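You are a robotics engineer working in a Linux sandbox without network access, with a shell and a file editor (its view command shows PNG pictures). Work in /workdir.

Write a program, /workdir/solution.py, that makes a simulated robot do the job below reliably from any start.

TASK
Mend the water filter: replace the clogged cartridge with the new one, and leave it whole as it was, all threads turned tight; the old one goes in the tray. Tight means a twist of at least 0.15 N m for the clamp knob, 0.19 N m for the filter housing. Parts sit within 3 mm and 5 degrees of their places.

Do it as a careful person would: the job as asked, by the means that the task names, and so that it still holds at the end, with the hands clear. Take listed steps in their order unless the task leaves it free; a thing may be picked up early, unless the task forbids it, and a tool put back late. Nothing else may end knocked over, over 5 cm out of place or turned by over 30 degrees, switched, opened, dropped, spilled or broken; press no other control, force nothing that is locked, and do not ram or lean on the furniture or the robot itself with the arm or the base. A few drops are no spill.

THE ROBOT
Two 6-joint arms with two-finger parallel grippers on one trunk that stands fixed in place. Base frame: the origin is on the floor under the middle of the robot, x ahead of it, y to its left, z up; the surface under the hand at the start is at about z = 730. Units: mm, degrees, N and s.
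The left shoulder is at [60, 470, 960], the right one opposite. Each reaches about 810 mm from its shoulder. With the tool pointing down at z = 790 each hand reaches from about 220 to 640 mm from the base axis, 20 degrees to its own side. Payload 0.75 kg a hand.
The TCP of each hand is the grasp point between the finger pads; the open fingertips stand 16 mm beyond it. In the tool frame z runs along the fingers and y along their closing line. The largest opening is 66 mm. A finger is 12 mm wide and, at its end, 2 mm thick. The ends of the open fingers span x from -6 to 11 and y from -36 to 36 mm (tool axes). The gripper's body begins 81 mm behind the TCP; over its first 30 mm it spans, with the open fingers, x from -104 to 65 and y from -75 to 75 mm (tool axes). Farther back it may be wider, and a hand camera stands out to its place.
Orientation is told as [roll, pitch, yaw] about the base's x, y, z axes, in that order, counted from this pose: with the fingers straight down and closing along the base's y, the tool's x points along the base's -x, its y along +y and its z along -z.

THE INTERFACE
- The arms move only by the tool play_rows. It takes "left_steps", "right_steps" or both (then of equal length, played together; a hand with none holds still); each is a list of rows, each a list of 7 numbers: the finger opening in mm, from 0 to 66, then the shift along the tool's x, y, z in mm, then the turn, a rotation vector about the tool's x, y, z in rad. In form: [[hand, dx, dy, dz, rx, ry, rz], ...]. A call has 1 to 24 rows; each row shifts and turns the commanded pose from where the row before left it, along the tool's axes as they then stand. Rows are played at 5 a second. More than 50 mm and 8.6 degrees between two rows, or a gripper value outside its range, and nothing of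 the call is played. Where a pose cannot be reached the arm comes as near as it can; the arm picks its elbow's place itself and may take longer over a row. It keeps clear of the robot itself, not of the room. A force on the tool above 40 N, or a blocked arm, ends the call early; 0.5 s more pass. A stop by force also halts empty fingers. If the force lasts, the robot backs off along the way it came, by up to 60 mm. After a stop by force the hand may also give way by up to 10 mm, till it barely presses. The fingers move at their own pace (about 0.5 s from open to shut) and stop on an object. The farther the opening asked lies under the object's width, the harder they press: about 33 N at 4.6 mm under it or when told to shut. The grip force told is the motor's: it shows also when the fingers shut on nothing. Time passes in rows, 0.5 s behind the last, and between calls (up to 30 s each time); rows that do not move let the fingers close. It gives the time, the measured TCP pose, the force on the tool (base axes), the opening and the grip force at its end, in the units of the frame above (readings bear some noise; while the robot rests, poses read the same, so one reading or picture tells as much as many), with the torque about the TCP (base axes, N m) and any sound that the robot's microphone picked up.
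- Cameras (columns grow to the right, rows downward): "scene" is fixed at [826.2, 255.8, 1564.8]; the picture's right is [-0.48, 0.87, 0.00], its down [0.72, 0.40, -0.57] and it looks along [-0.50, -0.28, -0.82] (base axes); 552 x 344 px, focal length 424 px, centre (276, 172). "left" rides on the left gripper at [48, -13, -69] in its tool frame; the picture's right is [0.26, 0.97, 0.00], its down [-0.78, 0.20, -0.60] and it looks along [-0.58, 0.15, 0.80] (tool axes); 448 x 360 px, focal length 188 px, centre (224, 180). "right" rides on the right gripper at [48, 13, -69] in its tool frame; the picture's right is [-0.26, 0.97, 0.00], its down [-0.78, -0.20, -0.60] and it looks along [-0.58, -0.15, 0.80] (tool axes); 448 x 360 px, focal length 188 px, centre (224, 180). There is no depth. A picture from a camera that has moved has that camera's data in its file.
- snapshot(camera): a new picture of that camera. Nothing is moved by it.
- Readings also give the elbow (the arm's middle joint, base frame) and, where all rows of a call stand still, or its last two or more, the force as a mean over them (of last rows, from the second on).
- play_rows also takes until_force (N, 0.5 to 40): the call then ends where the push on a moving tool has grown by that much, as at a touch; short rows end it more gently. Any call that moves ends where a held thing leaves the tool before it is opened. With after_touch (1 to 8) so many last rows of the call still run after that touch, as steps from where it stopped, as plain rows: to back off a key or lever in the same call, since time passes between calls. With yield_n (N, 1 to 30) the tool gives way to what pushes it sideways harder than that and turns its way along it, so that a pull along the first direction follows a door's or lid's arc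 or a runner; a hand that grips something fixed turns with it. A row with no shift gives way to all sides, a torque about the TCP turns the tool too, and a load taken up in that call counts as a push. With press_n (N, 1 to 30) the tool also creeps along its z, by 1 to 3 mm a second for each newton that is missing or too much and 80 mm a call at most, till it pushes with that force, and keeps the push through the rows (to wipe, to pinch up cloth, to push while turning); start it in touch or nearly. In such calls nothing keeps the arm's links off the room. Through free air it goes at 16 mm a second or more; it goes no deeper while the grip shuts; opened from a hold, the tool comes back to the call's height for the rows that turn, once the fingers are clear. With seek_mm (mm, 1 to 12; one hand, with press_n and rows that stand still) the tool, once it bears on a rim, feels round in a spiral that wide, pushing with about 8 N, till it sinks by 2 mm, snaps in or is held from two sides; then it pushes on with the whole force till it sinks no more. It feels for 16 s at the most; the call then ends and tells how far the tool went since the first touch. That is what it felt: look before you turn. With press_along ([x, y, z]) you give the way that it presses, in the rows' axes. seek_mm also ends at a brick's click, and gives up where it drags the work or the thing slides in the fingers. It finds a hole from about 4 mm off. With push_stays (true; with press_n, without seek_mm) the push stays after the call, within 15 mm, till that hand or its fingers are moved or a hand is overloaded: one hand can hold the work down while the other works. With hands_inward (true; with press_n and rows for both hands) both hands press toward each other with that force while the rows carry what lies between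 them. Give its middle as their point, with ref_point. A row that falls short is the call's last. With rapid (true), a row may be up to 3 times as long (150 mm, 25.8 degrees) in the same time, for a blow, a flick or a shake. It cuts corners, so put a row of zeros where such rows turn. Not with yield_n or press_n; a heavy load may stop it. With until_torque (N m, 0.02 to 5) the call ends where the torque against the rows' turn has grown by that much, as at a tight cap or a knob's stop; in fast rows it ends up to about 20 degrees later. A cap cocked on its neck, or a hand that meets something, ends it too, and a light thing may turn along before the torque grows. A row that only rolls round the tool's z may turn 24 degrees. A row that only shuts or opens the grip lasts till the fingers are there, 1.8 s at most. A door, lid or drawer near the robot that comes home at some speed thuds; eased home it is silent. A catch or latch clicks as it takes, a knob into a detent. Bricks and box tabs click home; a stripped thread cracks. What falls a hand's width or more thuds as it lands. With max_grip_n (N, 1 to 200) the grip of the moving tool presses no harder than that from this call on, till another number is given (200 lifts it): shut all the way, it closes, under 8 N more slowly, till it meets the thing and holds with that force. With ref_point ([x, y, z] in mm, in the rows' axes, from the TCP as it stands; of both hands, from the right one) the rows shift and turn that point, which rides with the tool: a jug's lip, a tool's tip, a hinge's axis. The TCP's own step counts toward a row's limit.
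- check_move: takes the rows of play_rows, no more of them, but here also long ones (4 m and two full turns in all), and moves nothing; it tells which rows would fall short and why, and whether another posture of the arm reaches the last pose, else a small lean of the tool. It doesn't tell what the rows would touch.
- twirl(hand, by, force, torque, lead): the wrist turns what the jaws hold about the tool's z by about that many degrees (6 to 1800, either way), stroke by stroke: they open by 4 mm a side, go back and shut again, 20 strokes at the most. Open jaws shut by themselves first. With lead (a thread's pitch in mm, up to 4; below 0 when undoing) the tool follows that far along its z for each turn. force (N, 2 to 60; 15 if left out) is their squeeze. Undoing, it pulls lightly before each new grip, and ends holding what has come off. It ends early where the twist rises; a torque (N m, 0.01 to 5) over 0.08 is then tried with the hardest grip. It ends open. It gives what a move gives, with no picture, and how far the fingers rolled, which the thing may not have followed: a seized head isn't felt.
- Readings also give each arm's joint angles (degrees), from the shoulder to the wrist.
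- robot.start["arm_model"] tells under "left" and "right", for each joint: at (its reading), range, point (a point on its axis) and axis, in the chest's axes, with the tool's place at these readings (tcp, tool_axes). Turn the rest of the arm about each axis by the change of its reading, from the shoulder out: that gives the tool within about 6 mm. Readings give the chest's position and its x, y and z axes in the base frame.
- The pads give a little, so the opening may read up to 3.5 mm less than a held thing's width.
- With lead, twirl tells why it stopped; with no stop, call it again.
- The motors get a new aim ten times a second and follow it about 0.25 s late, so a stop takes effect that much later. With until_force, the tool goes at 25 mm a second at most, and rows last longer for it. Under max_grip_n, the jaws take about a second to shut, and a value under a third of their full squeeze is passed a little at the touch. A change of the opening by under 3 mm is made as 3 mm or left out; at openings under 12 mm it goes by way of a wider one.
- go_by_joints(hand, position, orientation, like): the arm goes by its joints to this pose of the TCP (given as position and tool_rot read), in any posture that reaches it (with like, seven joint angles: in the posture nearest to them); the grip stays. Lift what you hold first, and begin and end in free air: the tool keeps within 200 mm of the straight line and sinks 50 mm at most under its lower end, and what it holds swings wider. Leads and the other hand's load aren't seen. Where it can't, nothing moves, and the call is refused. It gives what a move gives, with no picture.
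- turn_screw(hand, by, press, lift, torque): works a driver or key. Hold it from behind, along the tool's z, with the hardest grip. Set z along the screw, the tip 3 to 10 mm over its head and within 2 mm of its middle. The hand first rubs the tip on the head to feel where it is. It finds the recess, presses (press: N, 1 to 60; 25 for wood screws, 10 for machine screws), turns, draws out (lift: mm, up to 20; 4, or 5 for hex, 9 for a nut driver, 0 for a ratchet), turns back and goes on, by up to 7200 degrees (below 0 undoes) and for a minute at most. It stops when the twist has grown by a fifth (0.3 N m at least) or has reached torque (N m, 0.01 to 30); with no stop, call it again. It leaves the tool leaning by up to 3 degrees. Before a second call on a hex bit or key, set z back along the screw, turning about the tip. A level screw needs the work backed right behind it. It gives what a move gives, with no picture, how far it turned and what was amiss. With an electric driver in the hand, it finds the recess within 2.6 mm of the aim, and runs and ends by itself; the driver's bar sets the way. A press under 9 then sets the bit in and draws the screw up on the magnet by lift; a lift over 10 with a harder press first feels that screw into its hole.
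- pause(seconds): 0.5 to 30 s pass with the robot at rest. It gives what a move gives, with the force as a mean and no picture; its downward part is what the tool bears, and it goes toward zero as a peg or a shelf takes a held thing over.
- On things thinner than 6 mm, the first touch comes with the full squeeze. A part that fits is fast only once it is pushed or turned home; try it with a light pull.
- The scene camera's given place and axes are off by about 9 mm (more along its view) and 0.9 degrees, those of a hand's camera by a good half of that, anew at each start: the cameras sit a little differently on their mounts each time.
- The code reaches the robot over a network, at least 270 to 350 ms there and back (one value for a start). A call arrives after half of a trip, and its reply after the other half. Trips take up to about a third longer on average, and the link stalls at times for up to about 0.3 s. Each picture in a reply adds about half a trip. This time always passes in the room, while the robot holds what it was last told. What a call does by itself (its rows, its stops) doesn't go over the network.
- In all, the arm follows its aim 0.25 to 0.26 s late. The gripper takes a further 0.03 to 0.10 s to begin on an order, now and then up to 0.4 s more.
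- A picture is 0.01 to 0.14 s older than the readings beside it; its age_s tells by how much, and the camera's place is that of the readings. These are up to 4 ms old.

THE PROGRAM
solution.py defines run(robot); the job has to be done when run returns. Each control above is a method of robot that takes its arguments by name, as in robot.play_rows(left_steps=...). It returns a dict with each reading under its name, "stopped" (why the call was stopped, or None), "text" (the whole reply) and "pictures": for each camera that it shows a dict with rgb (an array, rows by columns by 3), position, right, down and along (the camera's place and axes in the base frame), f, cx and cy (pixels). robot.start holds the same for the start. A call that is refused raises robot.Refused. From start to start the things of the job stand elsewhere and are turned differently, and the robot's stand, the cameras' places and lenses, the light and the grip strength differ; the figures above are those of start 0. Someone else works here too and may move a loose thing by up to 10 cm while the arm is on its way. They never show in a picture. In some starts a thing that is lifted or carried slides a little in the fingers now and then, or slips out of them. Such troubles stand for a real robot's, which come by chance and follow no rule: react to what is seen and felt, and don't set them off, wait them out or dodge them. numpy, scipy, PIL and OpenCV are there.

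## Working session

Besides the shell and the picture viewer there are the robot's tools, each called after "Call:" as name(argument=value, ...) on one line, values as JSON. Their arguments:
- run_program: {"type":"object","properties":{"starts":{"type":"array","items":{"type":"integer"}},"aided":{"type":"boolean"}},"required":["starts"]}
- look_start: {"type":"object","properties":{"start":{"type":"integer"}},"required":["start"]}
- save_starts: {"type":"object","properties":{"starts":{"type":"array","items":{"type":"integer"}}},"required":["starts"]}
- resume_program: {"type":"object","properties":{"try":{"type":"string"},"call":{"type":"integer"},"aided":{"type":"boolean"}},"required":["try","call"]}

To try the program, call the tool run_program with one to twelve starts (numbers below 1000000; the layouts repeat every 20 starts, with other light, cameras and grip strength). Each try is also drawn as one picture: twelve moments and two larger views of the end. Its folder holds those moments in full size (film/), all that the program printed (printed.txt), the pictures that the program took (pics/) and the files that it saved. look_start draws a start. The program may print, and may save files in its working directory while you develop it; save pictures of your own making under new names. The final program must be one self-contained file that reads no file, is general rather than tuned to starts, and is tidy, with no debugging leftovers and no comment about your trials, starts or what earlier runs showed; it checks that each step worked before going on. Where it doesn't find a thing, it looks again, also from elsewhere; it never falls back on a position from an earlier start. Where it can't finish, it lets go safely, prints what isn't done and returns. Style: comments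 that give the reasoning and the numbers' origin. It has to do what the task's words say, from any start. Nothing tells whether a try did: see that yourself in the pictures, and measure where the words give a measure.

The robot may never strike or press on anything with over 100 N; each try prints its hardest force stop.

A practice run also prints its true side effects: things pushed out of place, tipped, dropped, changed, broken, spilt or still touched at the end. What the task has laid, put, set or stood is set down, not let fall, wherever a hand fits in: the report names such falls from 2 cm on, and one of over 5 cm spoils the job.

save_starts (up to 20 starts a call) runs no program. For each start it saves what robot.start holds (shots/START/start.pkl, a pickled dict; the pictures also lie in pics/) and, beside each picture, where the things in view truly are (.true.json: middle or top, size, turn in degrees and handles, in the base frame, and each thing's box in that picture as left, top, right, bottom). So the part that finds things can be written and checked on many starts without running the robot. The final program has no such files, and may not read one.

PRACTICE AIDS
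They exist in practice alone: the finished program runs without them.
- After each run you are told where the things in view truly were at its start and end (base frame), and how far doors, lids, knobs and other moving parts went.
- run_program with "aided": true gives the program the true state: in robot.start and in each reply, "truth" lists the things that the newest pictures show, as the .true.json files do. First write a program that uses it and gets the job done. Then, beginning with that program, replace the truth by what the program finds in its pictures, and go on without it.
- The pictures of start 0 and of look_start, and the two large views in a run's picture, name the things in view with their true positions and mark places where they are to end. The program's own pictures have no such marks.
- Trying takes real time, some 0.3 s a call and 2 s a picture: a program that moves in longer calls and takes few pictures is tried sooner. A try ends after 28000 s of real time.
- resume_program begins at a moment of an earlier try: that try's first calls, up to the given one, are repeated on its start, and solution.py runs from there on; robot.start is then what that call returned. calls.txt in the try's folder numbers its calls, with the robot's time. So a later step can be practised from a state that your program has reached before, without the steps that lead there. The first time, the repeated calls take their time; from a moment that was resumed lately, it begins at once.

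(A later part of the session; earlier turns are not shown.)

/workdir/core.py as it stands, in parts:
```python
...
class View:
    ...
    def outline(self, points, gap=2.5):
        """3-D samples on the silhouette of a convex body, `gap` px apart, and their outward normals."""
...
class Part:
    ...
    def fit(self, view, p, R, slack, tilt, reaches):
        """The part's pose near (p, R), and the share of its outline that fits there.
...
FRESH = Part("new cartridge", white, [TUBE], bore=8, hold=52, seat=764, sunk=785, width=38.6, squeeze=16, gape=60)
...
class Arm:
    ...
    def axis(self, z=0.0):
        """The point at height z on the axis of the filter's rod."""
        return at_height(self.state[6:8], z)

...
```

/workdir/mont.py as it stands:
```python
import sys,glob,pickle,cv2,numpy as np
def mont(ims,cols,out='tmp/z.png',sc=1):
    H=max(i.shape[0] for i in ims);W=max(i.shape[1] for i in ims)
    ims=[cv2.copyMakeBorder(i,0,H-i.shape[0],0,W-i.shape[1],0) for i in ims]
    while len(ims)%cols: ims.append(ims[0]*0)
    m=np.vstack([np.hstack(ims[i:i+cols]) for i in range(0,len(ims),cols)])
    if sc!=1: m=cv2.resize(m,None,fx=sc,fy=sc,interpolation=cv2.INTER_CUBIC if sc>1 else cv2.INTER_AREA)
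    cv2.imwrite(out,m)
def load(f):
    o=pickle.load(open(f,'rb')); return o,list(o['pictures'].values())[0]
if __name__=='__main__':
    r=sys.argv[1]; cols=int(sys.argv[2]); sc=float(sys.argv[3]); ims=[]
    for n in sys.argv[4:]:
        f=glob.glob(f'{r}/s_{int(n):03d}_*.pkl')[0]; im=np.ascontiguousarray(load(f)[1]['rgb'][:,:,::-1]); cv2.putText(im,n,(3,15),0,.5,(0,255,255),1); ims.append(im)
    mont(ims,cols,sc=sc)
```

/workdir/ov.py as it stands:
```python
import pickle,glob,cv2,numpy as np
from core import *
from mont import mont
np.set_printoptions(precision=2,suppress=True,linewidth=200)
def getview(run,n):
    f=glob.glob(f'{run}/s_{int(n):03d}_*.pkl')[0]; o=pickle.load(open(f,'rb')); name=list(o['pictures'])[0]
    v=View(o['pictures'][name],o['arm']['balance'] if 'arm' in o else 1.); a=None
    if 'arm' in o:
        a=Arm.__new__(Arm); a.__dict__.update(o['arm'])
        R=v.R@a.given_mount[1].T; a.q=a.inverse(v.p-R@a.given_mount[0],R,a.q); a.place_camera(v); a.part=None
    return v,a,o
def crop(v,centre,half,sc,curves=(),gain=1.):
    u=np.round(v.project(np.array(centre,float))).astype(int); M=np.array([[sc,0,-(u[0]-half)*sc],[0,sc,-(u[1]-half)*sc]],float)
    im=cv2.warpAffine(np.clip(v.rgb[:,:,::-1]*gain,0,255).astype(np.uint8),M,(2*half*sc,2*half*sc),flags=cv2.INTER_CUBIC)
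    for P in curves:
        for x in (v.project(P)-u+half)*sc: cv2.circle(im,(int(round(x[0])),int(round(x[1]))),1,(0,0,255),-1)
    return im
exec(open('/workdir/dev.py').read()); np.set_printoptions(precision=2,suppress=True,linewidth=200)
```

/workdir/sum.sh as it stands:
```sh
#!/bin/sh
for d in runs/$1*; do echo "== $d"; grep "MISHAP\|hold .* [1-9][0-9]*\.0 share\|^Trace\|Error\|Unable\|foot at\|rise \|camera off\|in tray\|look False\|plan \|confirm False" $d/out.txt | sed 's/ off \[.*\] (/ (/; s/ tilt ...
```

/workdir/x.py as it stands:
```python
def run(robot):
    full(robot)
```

```bash
cd /workdir; grep -n -B8 -A16 "MISHAP" runs/031_start21/out.txt | cut -c1-210; sed -n '119,125p' runs/031_start21/calls.log | cut -c1-250
```

```text
55-   off [ 0.9 -0.6 -2.7]
56-90 undo 3 r p [ 537.  -250.7  881.9] r [  0.2  -0.4 168.7] F [-3.3  0.4  0.4] T [-0.02, -0.35, -0.07] w 55.0 g 33.0  
57-93 look True (247, 131, 324) [0.46, 0.01, -3.44, -0.38, 0.84, 6.11, 538.2, -251.54, 6.34]
58-   off [ 1.  -1.  -3.1]
59-   move [-1.0, 1.0, 15.0] err [-0.1  0.9 -2.9] [-0.13, -0.38, 0.12, 0.09, -0.04, -0.4] [ 1. -1. -1.  0.  1. -1.]
60-   creep to 884.4 worst [1.4 1.2 0.7 2.8] [[1.4, 1.2, 0.7, 2.5], [1.3, 0.2, 0.5, 2.7], [0.2, -0.2, -0.2, 2.2], [-1.0, 0.1, -0.2, 2.8]] [[-0.2, -2.14, -0.85, -0.04, -0.08, -0.16], [0.11, -0.39, 0.08, 0.2, 0.3
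61-101 undo 4 r p [ 537.3 -251.1  885.3] r [  0.1  -0.1 169.6] F [ 1.6  1.2 -1.1] T [0.16, -0.25, -0.04] w 56.5 g 33.1  
62-   creep to 895.3 worst [1.4 0.3 3.  5.5] [[-0.8, -0.0, -1.3, -4.7], [-1.4, -0.2, -3.0, -5.5], [-1.0, -0.2, -2.1, -4.0], [0.1, -0.3, -2.2, -5.2]] [[-0.15, -2.53, -0.82, -0.2, -0.16, -0.08], [0.21, -0.51, 0.0
63:MISHAP the housing slipped out of the right hand 122
64-   move [2.0, -1.0, -55.0] err [-0.8  0.2  0.1] [0.13, 0.17, -0.29, -0.4, 0.09, 0.04] [-1.  1.  1.  1. -1.  1.]
65-128 look True (441, 258, 503) [0.49, 0.09, -3.38, -0.24, 0.87, 6.35, 537.44, -251.72, 6.23]
66-   off [-1.1 -0.6 36.6]
67-   creep to 883.7 worst [1.9 1.1 2.5 3.5] [[0.0, 0.5, 0.9, 3.5], [-0.9, 0.5, -1.8, 0.6], [-1.9, 0.5, -1.0, -0.1], [0.7, -0.3, 0.3, 1.9], [-0.1, 0.2, -1.3, 2.8]] [[-0.13, -2.65, -1.08, -0.16, 0.0, -0.12], [0.
68-   move [0.0, 0.0, 40.0] err [ 1.  -0.5  0.9] [0.03, -0.03, 0.23, 0.07, 0.01, -0.25] [ 0. -1. -1.  0.  1.  0.]
69-   move [-1.0, -1.0, -5.0] err [0.9 0.6 3.8] [-0.08, 0.36, 0.1, 0.04, 0.06, -0.35] [ 0. -1.  1.  0. -1.  1.]
70-149 look True (243, 124, 306) [0.46, 0.03, -3.4, -0.26, 0.87, 6.46, 537.92, -251.74, 6.24]
71-   off [ 1.9  0.8 41.2]
72-   creep to 885.2 worst [1.7 1.8 1.7 3.6] [[-0.1, 0.2, 0.7, 2.7], [0.1, -0.2, 0.5, 3.0], [0.1, -0.3, 0.3, 3.6], [-0.7, -0.1, -1.7, 2.1], [-0.6, 0.1, 0.2, 2.7]] [[-0.15, -2.66, -0.89, 0.01, -0.13, -0.04], [0.
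73-166 undo 1 r p [ 537.3 -250.7  886.9] r [  0.1  -0.  169.5] F [0.3 0.8 0.1] T [0.14, -0.09, -0.03] w 56.8 g 33.4  
74-   creep to 897.4 worst [0.8 1.1 1.3 6. ] [[-0.8, -1.1, -0.2, -5.7], [-0.1, -1.1, -0.3, -5.1], [0.0, 0.1, -1.3, -4.1], [-0.4, 0.4, -1.3, -6.0]] [[-0.1, -2.89, -0.7, 0.0, -0.22, -0.07], [0.14, -0.42, 0.11, 0.
75-   creep to 984.1 worst [0.9 0.8 3.4 6. ] [[0.7, 0.7, 1.2, -5.3], [0.0, 0.3, 1.0, -4.4], [0.4, -0.1, -0.6, -4.9], [0.1, -0.4, 0.8, -5.2], [0.3, -0.8, -0.9, -5.0]] [[-0.13, -2.74, -0.76, -0.09, -0.15, -0.06],
76-   set down housing [ 330. -330.  841.] option 0 room 8.0
77-   move [0.0, 0.0, 19.0] err [ 0.1 -0.8 -0.3] [0.08, -0.19, 0.27, 0.0, -0.23, -0.06] [-1.  1. -1.  1.  1.  1.]
78-   move [-208.0, -77.0, 0.0] err [0.2 1.6 5.4] [-0.32, 0.87, 0.14, 0.01, 0.04, -0.17] [ 1. -1.  1.  1. -1.  1.]
79-   move [1.0, -2.0, -112.0] err [-1.  -0.6  1.4] [0.17, 0.43, -0.22, -0.11, -0.03, -0.07] [-1.  1.  1.  1. -1.  1.]
119 play_ r t=191 p=[531.3,-240.6,965.0] r=[-2.7,-1.8,170.1] F=[-12.1,-5.3,-4.1] T=[0.09,-0.17,0.01] w=56.5 g=32.6  
120 play_ r t=192 p=[530.6,-240.6,968.6] r=[-2.8,-2.1,170.5] F=[-12.4,-5.9,-4.6] T=[0.02,-0.18,-0.02] w=56.5 g=32.5  
121 play_ r t=193 p=[531.1,-240.7,973.6] r=[-2.8,-2.1,170.6] F=[-11.6,-5.5,-3.6] T=[0.03,-0.19,-0.04] w=57.2 g=0.1  
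122 play_ r t=194 p=[530.6,-240.5,976.0] r=[-3.1,-2.3,170.6] F=[4.8,1.7,1.6] T=[-0.1,0.09,-0.03] w=0.0 g=25.4 stopped in row 1 (right hand): the held thing left the tool; the commanded pose is now the measured one {'stopped in row 1 (right hand)': 't
123 play_ r t=196 p=[530.6,-240.5,975.9] r=[-3.1,-2.3,170.6] F=[2.2,0.3,1.2] T=[0.02,0.09,0.03] w=66.0 g=0.0  
124 play_ r t=197 p=[530.5,-240.6,975.8] r=[-3.1,-2.3,170.6] F=[1.6,1.1,0.9] T=[0.02,0.06,0.0] w=66.0 g=0.0  
125 go_by r t=198 p=[530.3,-240.7,975.9] r=[-3.0,-2.4,170.6] F=[2.0,1.6,-0.2] T=[0.0,0.06,-0.02] w=66.0 g=0.0  
```

View /workdir/runs/031_start21/film.png

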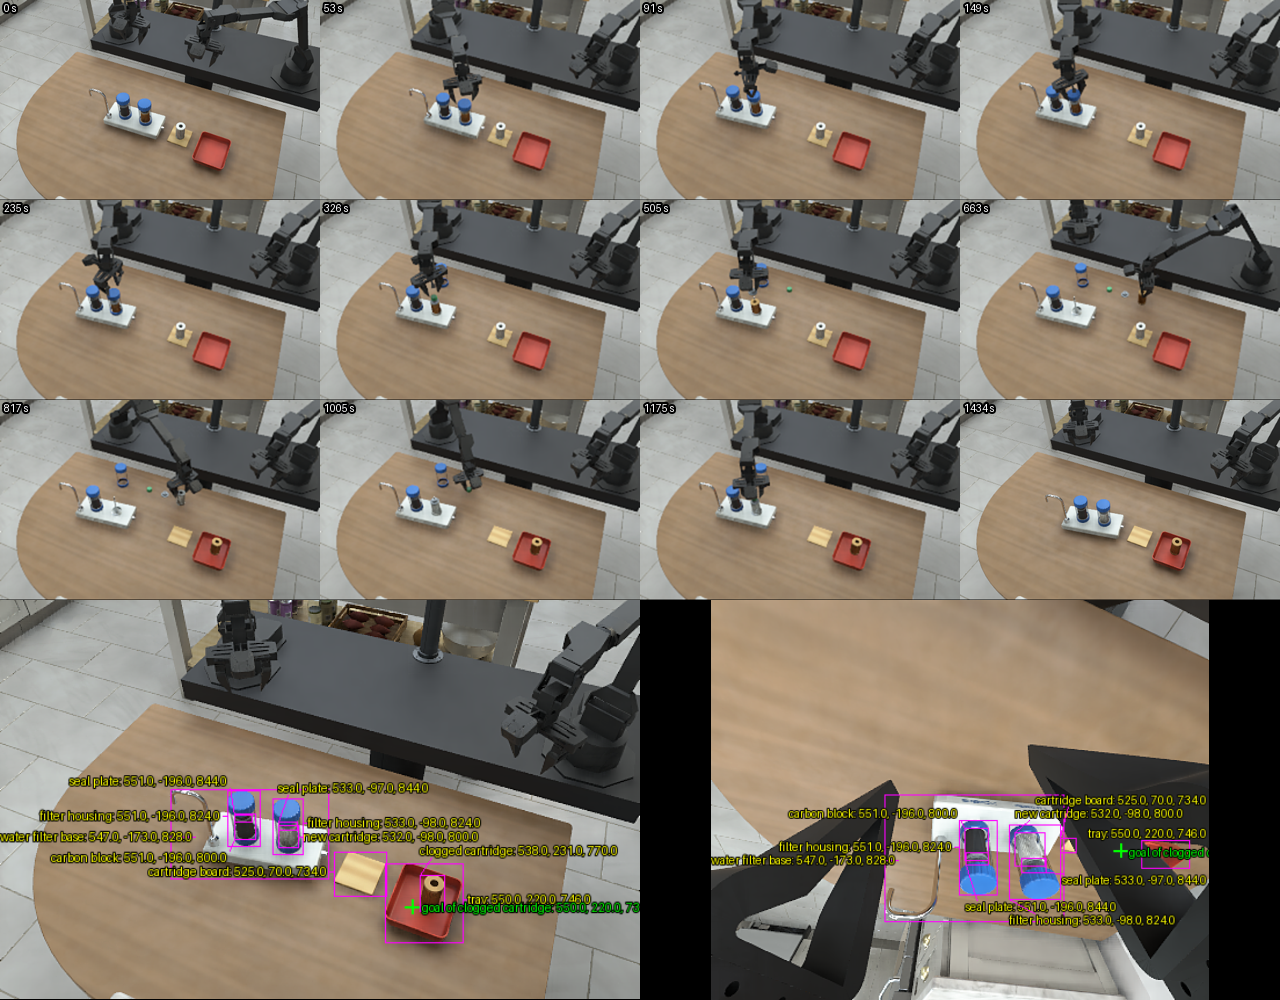

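```bash
cd /workdir && cat > an26.py <<'E'
import pickle,sys,numpy as np
for run in sys.argv[1:]:
    f=open(f'runs/{run}/log.pkl','rb'); last=None; out=[]
    try:
        while 1:
            n,name,kw,o=pickle.load(f); T=o.get('truth',[])
            b=[t for t in T if t['name']=='water filter base']; c=[t for t in T if t['name']=='carbon block']
            if not b or not c: continue
            h=[t for t in T if t['name']=='filter housing' and np.linalg.norm(np.subtract(t['centre'],c[0]['centre'])[:2])<10]
            if not h: continue
            s=(int(b[0]['yaw']),int(h[0]['yaw']-b[0]['yaw']))
            if last is None or abs(s[0]-last[0])>1 or s[1]!=last[1]: out.append((n,)+s); last=s
    except EOFError: pass
    print(run,out[:40])
E
python3 an26.py 031_start21 031_start87 031_start60 031_start43; grep "slide\|^# " runs/031_start21/out.txt | cut -c1-130
```

```text
031_start21 [(1, -87, 0), (38, -84, 0), (43, -82, 0), (584, -83, 2), (903, -83, 3), (905, -81, 3), (906, -80, 2), (907, -80, 3), (908, -79, 2)]
031_start87 [(1, -89, 0), (38, -86, 0), (658, -84, 0)]
031_start60 [(1, -91, 0), (37, -89, 0), (38, -87, 0)]
031_start43 [(1, -90, 0), (38, -88, 0), (836, -90, 0)]
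# find the filter
# draw the filter within reach
38 slide r p [ 522.7 -109.1  874.6] r [  0.9 -11.   40.2] F [15.2 24.9  0.7] T [-0.21, -0.09, 0.26] w 56.5 g 33.1  
39 slide r p [ 517.  -126.   874.3] r [  1.3 -10.5  40.7] F [ 8.4 24.5 -0.1] T [-0.41, -0.14, 0.11] w 56.8 g 32.9  
40 slide r p [ 519.3 -150.7  874.3] r [  1.6 -10.5  40.2] F [ 8.8 23.8  0. ] T [-0.41, -0.08, 0.06] w 56.8 g 33.5  
41 slide r p [ 523.2 -177.   874.3] r [  1.7 -10.3  39.9] F [ 8.5 22.4 -1. ] T [-0.35, -0.07, 0.03] w 56.8 g 33.1  
42 slide r p [ 525.9 -202.3  874.1] r [  1.6 -10.4  39.7] F [ 6.8 19.8 -0.7] T [-0.1, 0.0, 0.02] w 56.8 g 32.8  
43 slide r p [ 526.  -222.9  874. ] r [  1.6 -10.4  41. ] F [ 6.8 23.7 -0.2] T [-0.23, -0.03, 0.16] w 56.8 g 32.8  
44 slide r p [ 533.1 -253.5  873.9] r [  1.7 -10.3  39.6] F [ 8.2 20.  -0.1] T [-0.16, 0.05, 0.08] w 56.8 g 33.0  
# take the housing out
# take the clamp knob out
# take the seal plate out
# take the clogged cartridge out
# put the clogged cartridge in the tray
# put the new cartridge in
# put the seal plate in
# put the clamp knob in
# put the housing in
# slide the filter back
902 slide r p [ 538.9 -249.5  873.7] r [-0.9 -8.2 28.9] F [-21.1 -22.4   6.4] T [0.1, 0.11, -0.39] w 56.0 g 32.5  
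903 slide r p [ 544.8 -232.3  873.4] r [-1.8 -8.6 28.7] F [-10.4 -22.5   2.7] T [0.05, 0.44, -0.12] w 55.2 g 30.2  
904 slide r p [ 545.9 -208.9  873.4] r [-2.1 -9.  29.2] F [ -8.4 -23.3   1. ] T [0.26, 0.21, 0.0] w 55.2 g 30.2  
905 slide r p [ 544.6 -179.9  873.1] r [-2.2 -8.9 29.6] F [ -9.6 -22.8  -0.5] T [0.26, -0.11, 0.01] w 55.2 g 30.2  
906 slide r p [ 544.8 -155.1  873.2] r [-2.3 -9.  29.5] F [ -9.9 -23.    0.5] T [0.33, -0.05, 0.11] w 55.2 g 29.5  
907 slide r p [ 543.7 -130.7  873.3] r [-2.4 -9.1 29.4] F [ -9.9 -23.8   0.2] T [0.43, 0.01, 0.08] w 55.2 g 29.5  
908 slide r p [ 543.  -105.   873.3] r [-2.6 -8.8 29.3] F [-13.1 -26.3   0.3] T [0.58, 0.14, 0.13] w 55.2 g 29.9  
```

```bash
cd /workdir && sed -n '562,590p' runs/031_start21/calls.log | cut -c1-170; python3 - <<'E'
import pickle,numpy as np
f=open('runs/031_start21/log.pkl','rb')
try:
    while 1:
        n,name,kw,o=pickle.load(f)
        if n in (560,566,568,578,580,581,582,583,584,585,586,588): print(n,[(t['name'][:8],t['centre'],t['yaw'],t['tilt']) for t in o['truth'] if t['name'] in('new cartridge','filter housing','water filter base') and t['centre'][0]>450])
except EOFError: pass
E
cat > an27.py <<'E'
from ov import *
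ims=[]
for n in (567,587):
    v,a,o=getview('runs/031_start21',n); 
    for g in (0,5,10):
        p,R,s=FRESH.fit(v,a.axis(764+g+52),np.eye(3),np.array([.7,.7,5.]),.3,(6,4,2,2)); print(n,g,p-a.axis(816),s)
    ims.append(crop(v,a.axis(820),170,2,[v.outline(x[0]+p,6)[0] for x in FRESH.shapes]))
mont(ims,2)
E
python3 an27.py
```

```text
562 play_ r t=874 p=[533.9,-239.9,832.6] r=[2.9,-1.0,9.2] F=[-5.1,-3.4,8.4] T=[-0.17,0.37,0.03] w=38.0 g=15.6  
563 play_ r t=875 p=[536.0,-239.1,830.9] r=[3.0,-1.5,9.2] F=[-1.3,-2.2,9.3] T=[-0.17,0.33,0.04] w=38.0 g=15.7  
564 play_ r t=876 p=[537.0,-239.0,829.1] r=[3.1,-2.0,9.1] F=[1.6,-0.5,16.8] T=[-0.27,0.29,0.04] w=38.0 g=16.0  
565 play_ r t=877 p=[536.9,-239.1,829.1] r=[3.1,-2.0,9.1] F=[-0.6,-0.2,5.1] T=[-0.13,0.01,0.01] w=38.0 g=15.3  
566 play_ r t=878 p=[538.4,-238.7,829.2] r=[3.2,-2.4,9.1] F=[3.5,1.7,0.8] T=[-0.09,0.18,-0.01] w=60.0 g=0.1  
567 snap right
568 play_ r t=880 p=[538.3,-238.8,829.0] r=[3.2,-2.4,9.1] F=[1.8,0.5,0.6] T=[-0.11,0.15,0.0] w=60.0 g=0.1  
569 play_ r t=881 p=[538.3,-238.8,829.0] r=[3.2,-2.4,8.7] F=[-1.4,-1.3,-0.1] T=[0.05,-0.03,0.02] w=60.0 g=0.1  
570 snap right
571 play_ r t=883 p=[533.7,-241.3,837.7] r=[3.0,0.1,9.3] F=[-6.5,-2.6,-0.8] T=[0.03,-0.18,-0.05] w=60.0 g=0.0  
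572 play_ r t=884 p=[533.9,-240.6,831.4] r=[2.9,0.1,9.5] F=[1.6,1.0,2.8] T=[-0.06,0.14,0.0] w=60.0 g=0.0  
573 play_ r t=885 p=[532.5,-241.2,828.6] r=[2.9,0.2,9.5] F=[2.9,0.7,2.8] T=[-0.08,0.14,-0.01] w=60.0 g=0.1  
574 play_ r t=886 p=[532.3,-241.1,827.7] r=[2.9,0.2,9.5] F=[1.4,1.3,3.3] T=[-0.1,0.2,0.01] w=60.0 g=0.2  
575 play_ r t=887 p=[531.9,-241.6,825.8] r=[2.9,0.3,9.5] F=[-0.4,-1.0,2.9] T=[-0.08,0.16,-0.01] w=60.0 g=0.0  
576 play_ r t=888 p=[531.2,-241.9,821.9] r=[2.7,0.7,9.3] F=[-5.3,-2.1,1.0] T=[-0.05,0.08,0.05] w=60.0 g=0.2  
577 play_ r t=889 p=[530.8,-242.1,822.7] r=[2.7,0.9,9.2] F=[-3.4,-1.9,-0.6] T=[0.04,0.04,-0.03] w=60.0 g=0.0  
578 play_ r t=891 p=[530.9,-240.9,822.8] r=[2.8,0.9,9.3] F=[3.3,0.9,0.4] T=[-0.04,0.2,0.0] w=38.0 g=15.5  
579 play_ r t=892 p=[531.0,-240.9,822.6] r=[2.8,0.8,9.3] F=[-2.4,-1.0,7.8] T=[-0.06,0.11,0.03] w=38.0 g=16.1  
580 play_ r t=894 p=[531.1,-240.8,822.5] r=[2.8,0.8,9.3] F=[-4.1,-1.3,10.9] T=[-0.16,0.24,0.05] w=38.0 g=16.1  
581 play_ r t=895 p=[531.7,-240.6,821.2] r=[2.9,0.6,9.3] F=[-3.9,-1.4,12.7] T=[-0.14,0.29,0.01] w=38.2 g=16.7  
582 play_ r t=896 p=[532.9,-240.3,818.9] r=[3.3,0.2,9.2] F=[-2.9,-1.0,15.4] T=[-0.28,0.29,0.08] w=38.2 g=15.7  
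583 play_ r t=897 p=[531.6,-241.3,810.6] r=[3.2,-0.5,32.7] F=[-1.2,-0.2,9.1] T=[-0.07,0.23,-0.26] w=38.0 g=15.9  
584 play_ r t=899 p=[532.0,-239.2,811.4] r=[2.3,0.1,15.0] F=[4.5,4.3,10.4] T=[-1.88,1.26,1.31] w=38.2 g=14.1  
585 play_ r t=900 p=[532.5,-238.8,811.2] r=[2.1,-0.1,16.4] F=[0.2,-0.2,0.7] T=[-0.43,0.55,0.47] w=38.2 g=14.0  
586 play_ r t=901 p=[532.4,-237.4,811.2] r=[2.3,-0.1,15.4] F=[2.4,1.3,1.1] T=[-0.11,0.15,0.04] w=60.2 g=0.2  
587 snap right
588 play_ r t=903 p=[532.4,-237.5,811.1] r=[2.3,-0.1,15.1] F=[0.7,1.1,0.0] T=[-0.02,0.11,0.03] w=60.2 g=0.0  
589 play_ r t=906 p=[532.0,-236.8,860.2] r=[2.5,0.3,15.5] F=[-1.9,-0.7,-4.1] T=[0.03,-0.21,0.0] w=60.2 g=0.1  
590 play_ r t=909 p=[532.5,-236.6,905.6] r=[2.6,0.5,15.8] F=[-2.0,-0.3,-4.1] T=[0.07,-0.19,0.01] w=60.2 g=0.1  
560 [('water fi', [542.0, -316.0, 828.0], -83.0, 0), ('new cart', [533.0, -240.0, 811.0], -155.0, 1), ('filter h', [544.0, -339.0, 824.0], -83.0, 0)]
566 [('water fi', [542.0, -316.0, 828.0], -83.0, 0), ('new cart', [535.0, -239.0, 808.0], -155.0, 5), ('filter h', [544.0, -339.0, 824.0], -83.0, 0)]
568 [('water fi', [542.0, -316.0, 828.0], -83.0, 0), ('new cart', [535.0, -239.0, 808.0], -155.0, 5), ('filter h', [544.0, -339.0, 824.0], -83.0, 0)]
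578 [('water fi', [542.0, -316.0, 828.0], -83.0, 0), ('new cart', [535.0, -240.0, 808.0], -155.0, 4), ('filter h', [544.0, -339.0, 824.0], -83.0, 0)]
580 [('water fi', [542.0, -316.0, 828.0], -83.0, 0), ('new cart', [535.0, -240.0, 808.0], -155.0, 5), ('filter h', [544.0, -339.0, 824.0], -83.0, 0)]
581 [('water fi', [542.0, -316.0, 828.0], -83.0, 0), ('new cart', [535.0, -240.0, 808.0], -155.0, 5), ('filter h', [544.0, -339.0, 824.0], -83.0, 0)]
582 [('water fi', [542.0, -316.0, 828.0], -83.0, 0), ('new cart', [535.0, -239.0, 808.0], -155.0, 5), ('filter h', [544.0, -339.0, 824.0], -83.0, 0)]
583 [('water fi', [542.0, -316.0, 828.0], -83.0, 0), ('new cart', [533.0, -240.0, 800.0], -133.0, 0), ('filter h', [544.0, -339.0, 824.0], -83.0, 0)]
584 [('water fi', [535.0, -317.0, 831.0], -83.0, 4), ('new cart', [529.0, -240.0, 804.0], -147.0, 3), ('filter h', [538.0, -340.0, 827.0], -81.0, 4)]
585 [('water fi', [538.0, -317.0, 830.0], -83.0, 2), ('new cart', [529.0, -239.0, 803.0], -146.0, 3), ('filter h', [541.0, -340.0, 826.0], -81.0, 2)]
586 [('water fi', [542.0, -316.0, 828.0], -83.0, 0), ('new cart', [532.0, -240.0, 800.0], -141.0, 0), ('filter h', [544.0, -339.0, 824.0], -81.0, 0)]
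588 [('water fi', [542.0, -316.0, 828.0], -83.0, 0), ('new cart', [532.0, -240.0, 800.0], -141.0, 0), ('filter h', [544.0, -339.0, 824.0], -81.0, 0)]
567 0 [-0.06  0.02  2.2 ] 0.027777777777777776
567 5 [0.1  0.01 6.69] 0.0481283422459893
567 10 [ 0.54  0.82 11.78] 0.20812182741116753
587 0 [-0.35 -0.29  0.44] 0.46116504854368934
587 5 [-0.43 -0.33  0.51] 0.42718446601941745
587 10 [-0.2  -0.3  10.29] 0.11255411255411256
```

View /workdir/tmp/z.png

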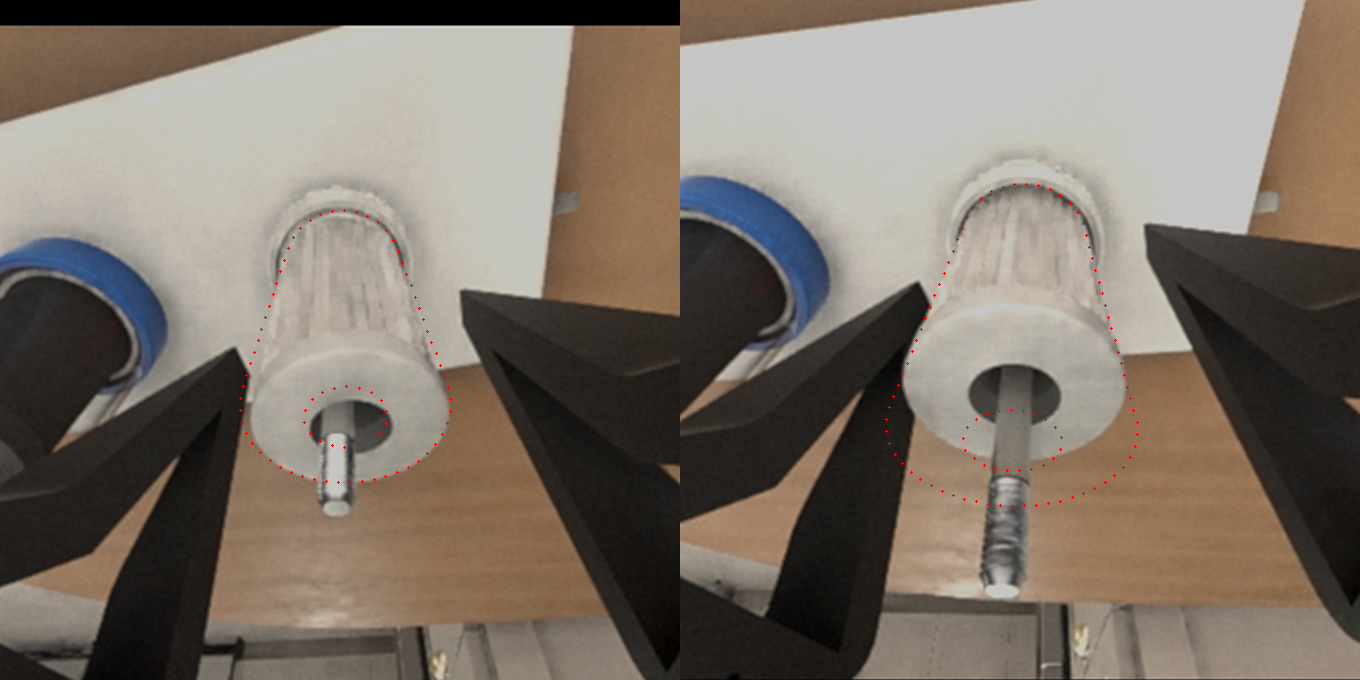

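```bash
cd /workdir; ls; wc -l core.py job.py dev.py x.py
```

```text
__pycache__
an1.py
an10.py
an11.py
an12.py
an13.py
an14.py
an15.py
an16.py
an17.py
an18.py
an19.py
an2.py
an20.py
an21.py
an22.py
an23.py
an24.py
an25.py
an26.py
an27.py
an3.py
an4.py
an5.py
an6.py
an7.py
an8.py
an9.py
core.py
core_old.py
core_v2.py
dev.py
e1.py
e10.py
e11.py
e2.py
e3.py
e4.py
e5.py
e6.py
e7.py
e8.py
e9.py
e_common.py
job.py
job_v2.py
kin.py
lib0.py
mk.sh
mont.py
ov.py
pics
runs
sh.sh
shots
solution.py
start0
sum.sh
tmp
vis0.py
x.py
  854 core.py
  656 job.py
   65 dev.py
    2 x.py
 1577 total
```

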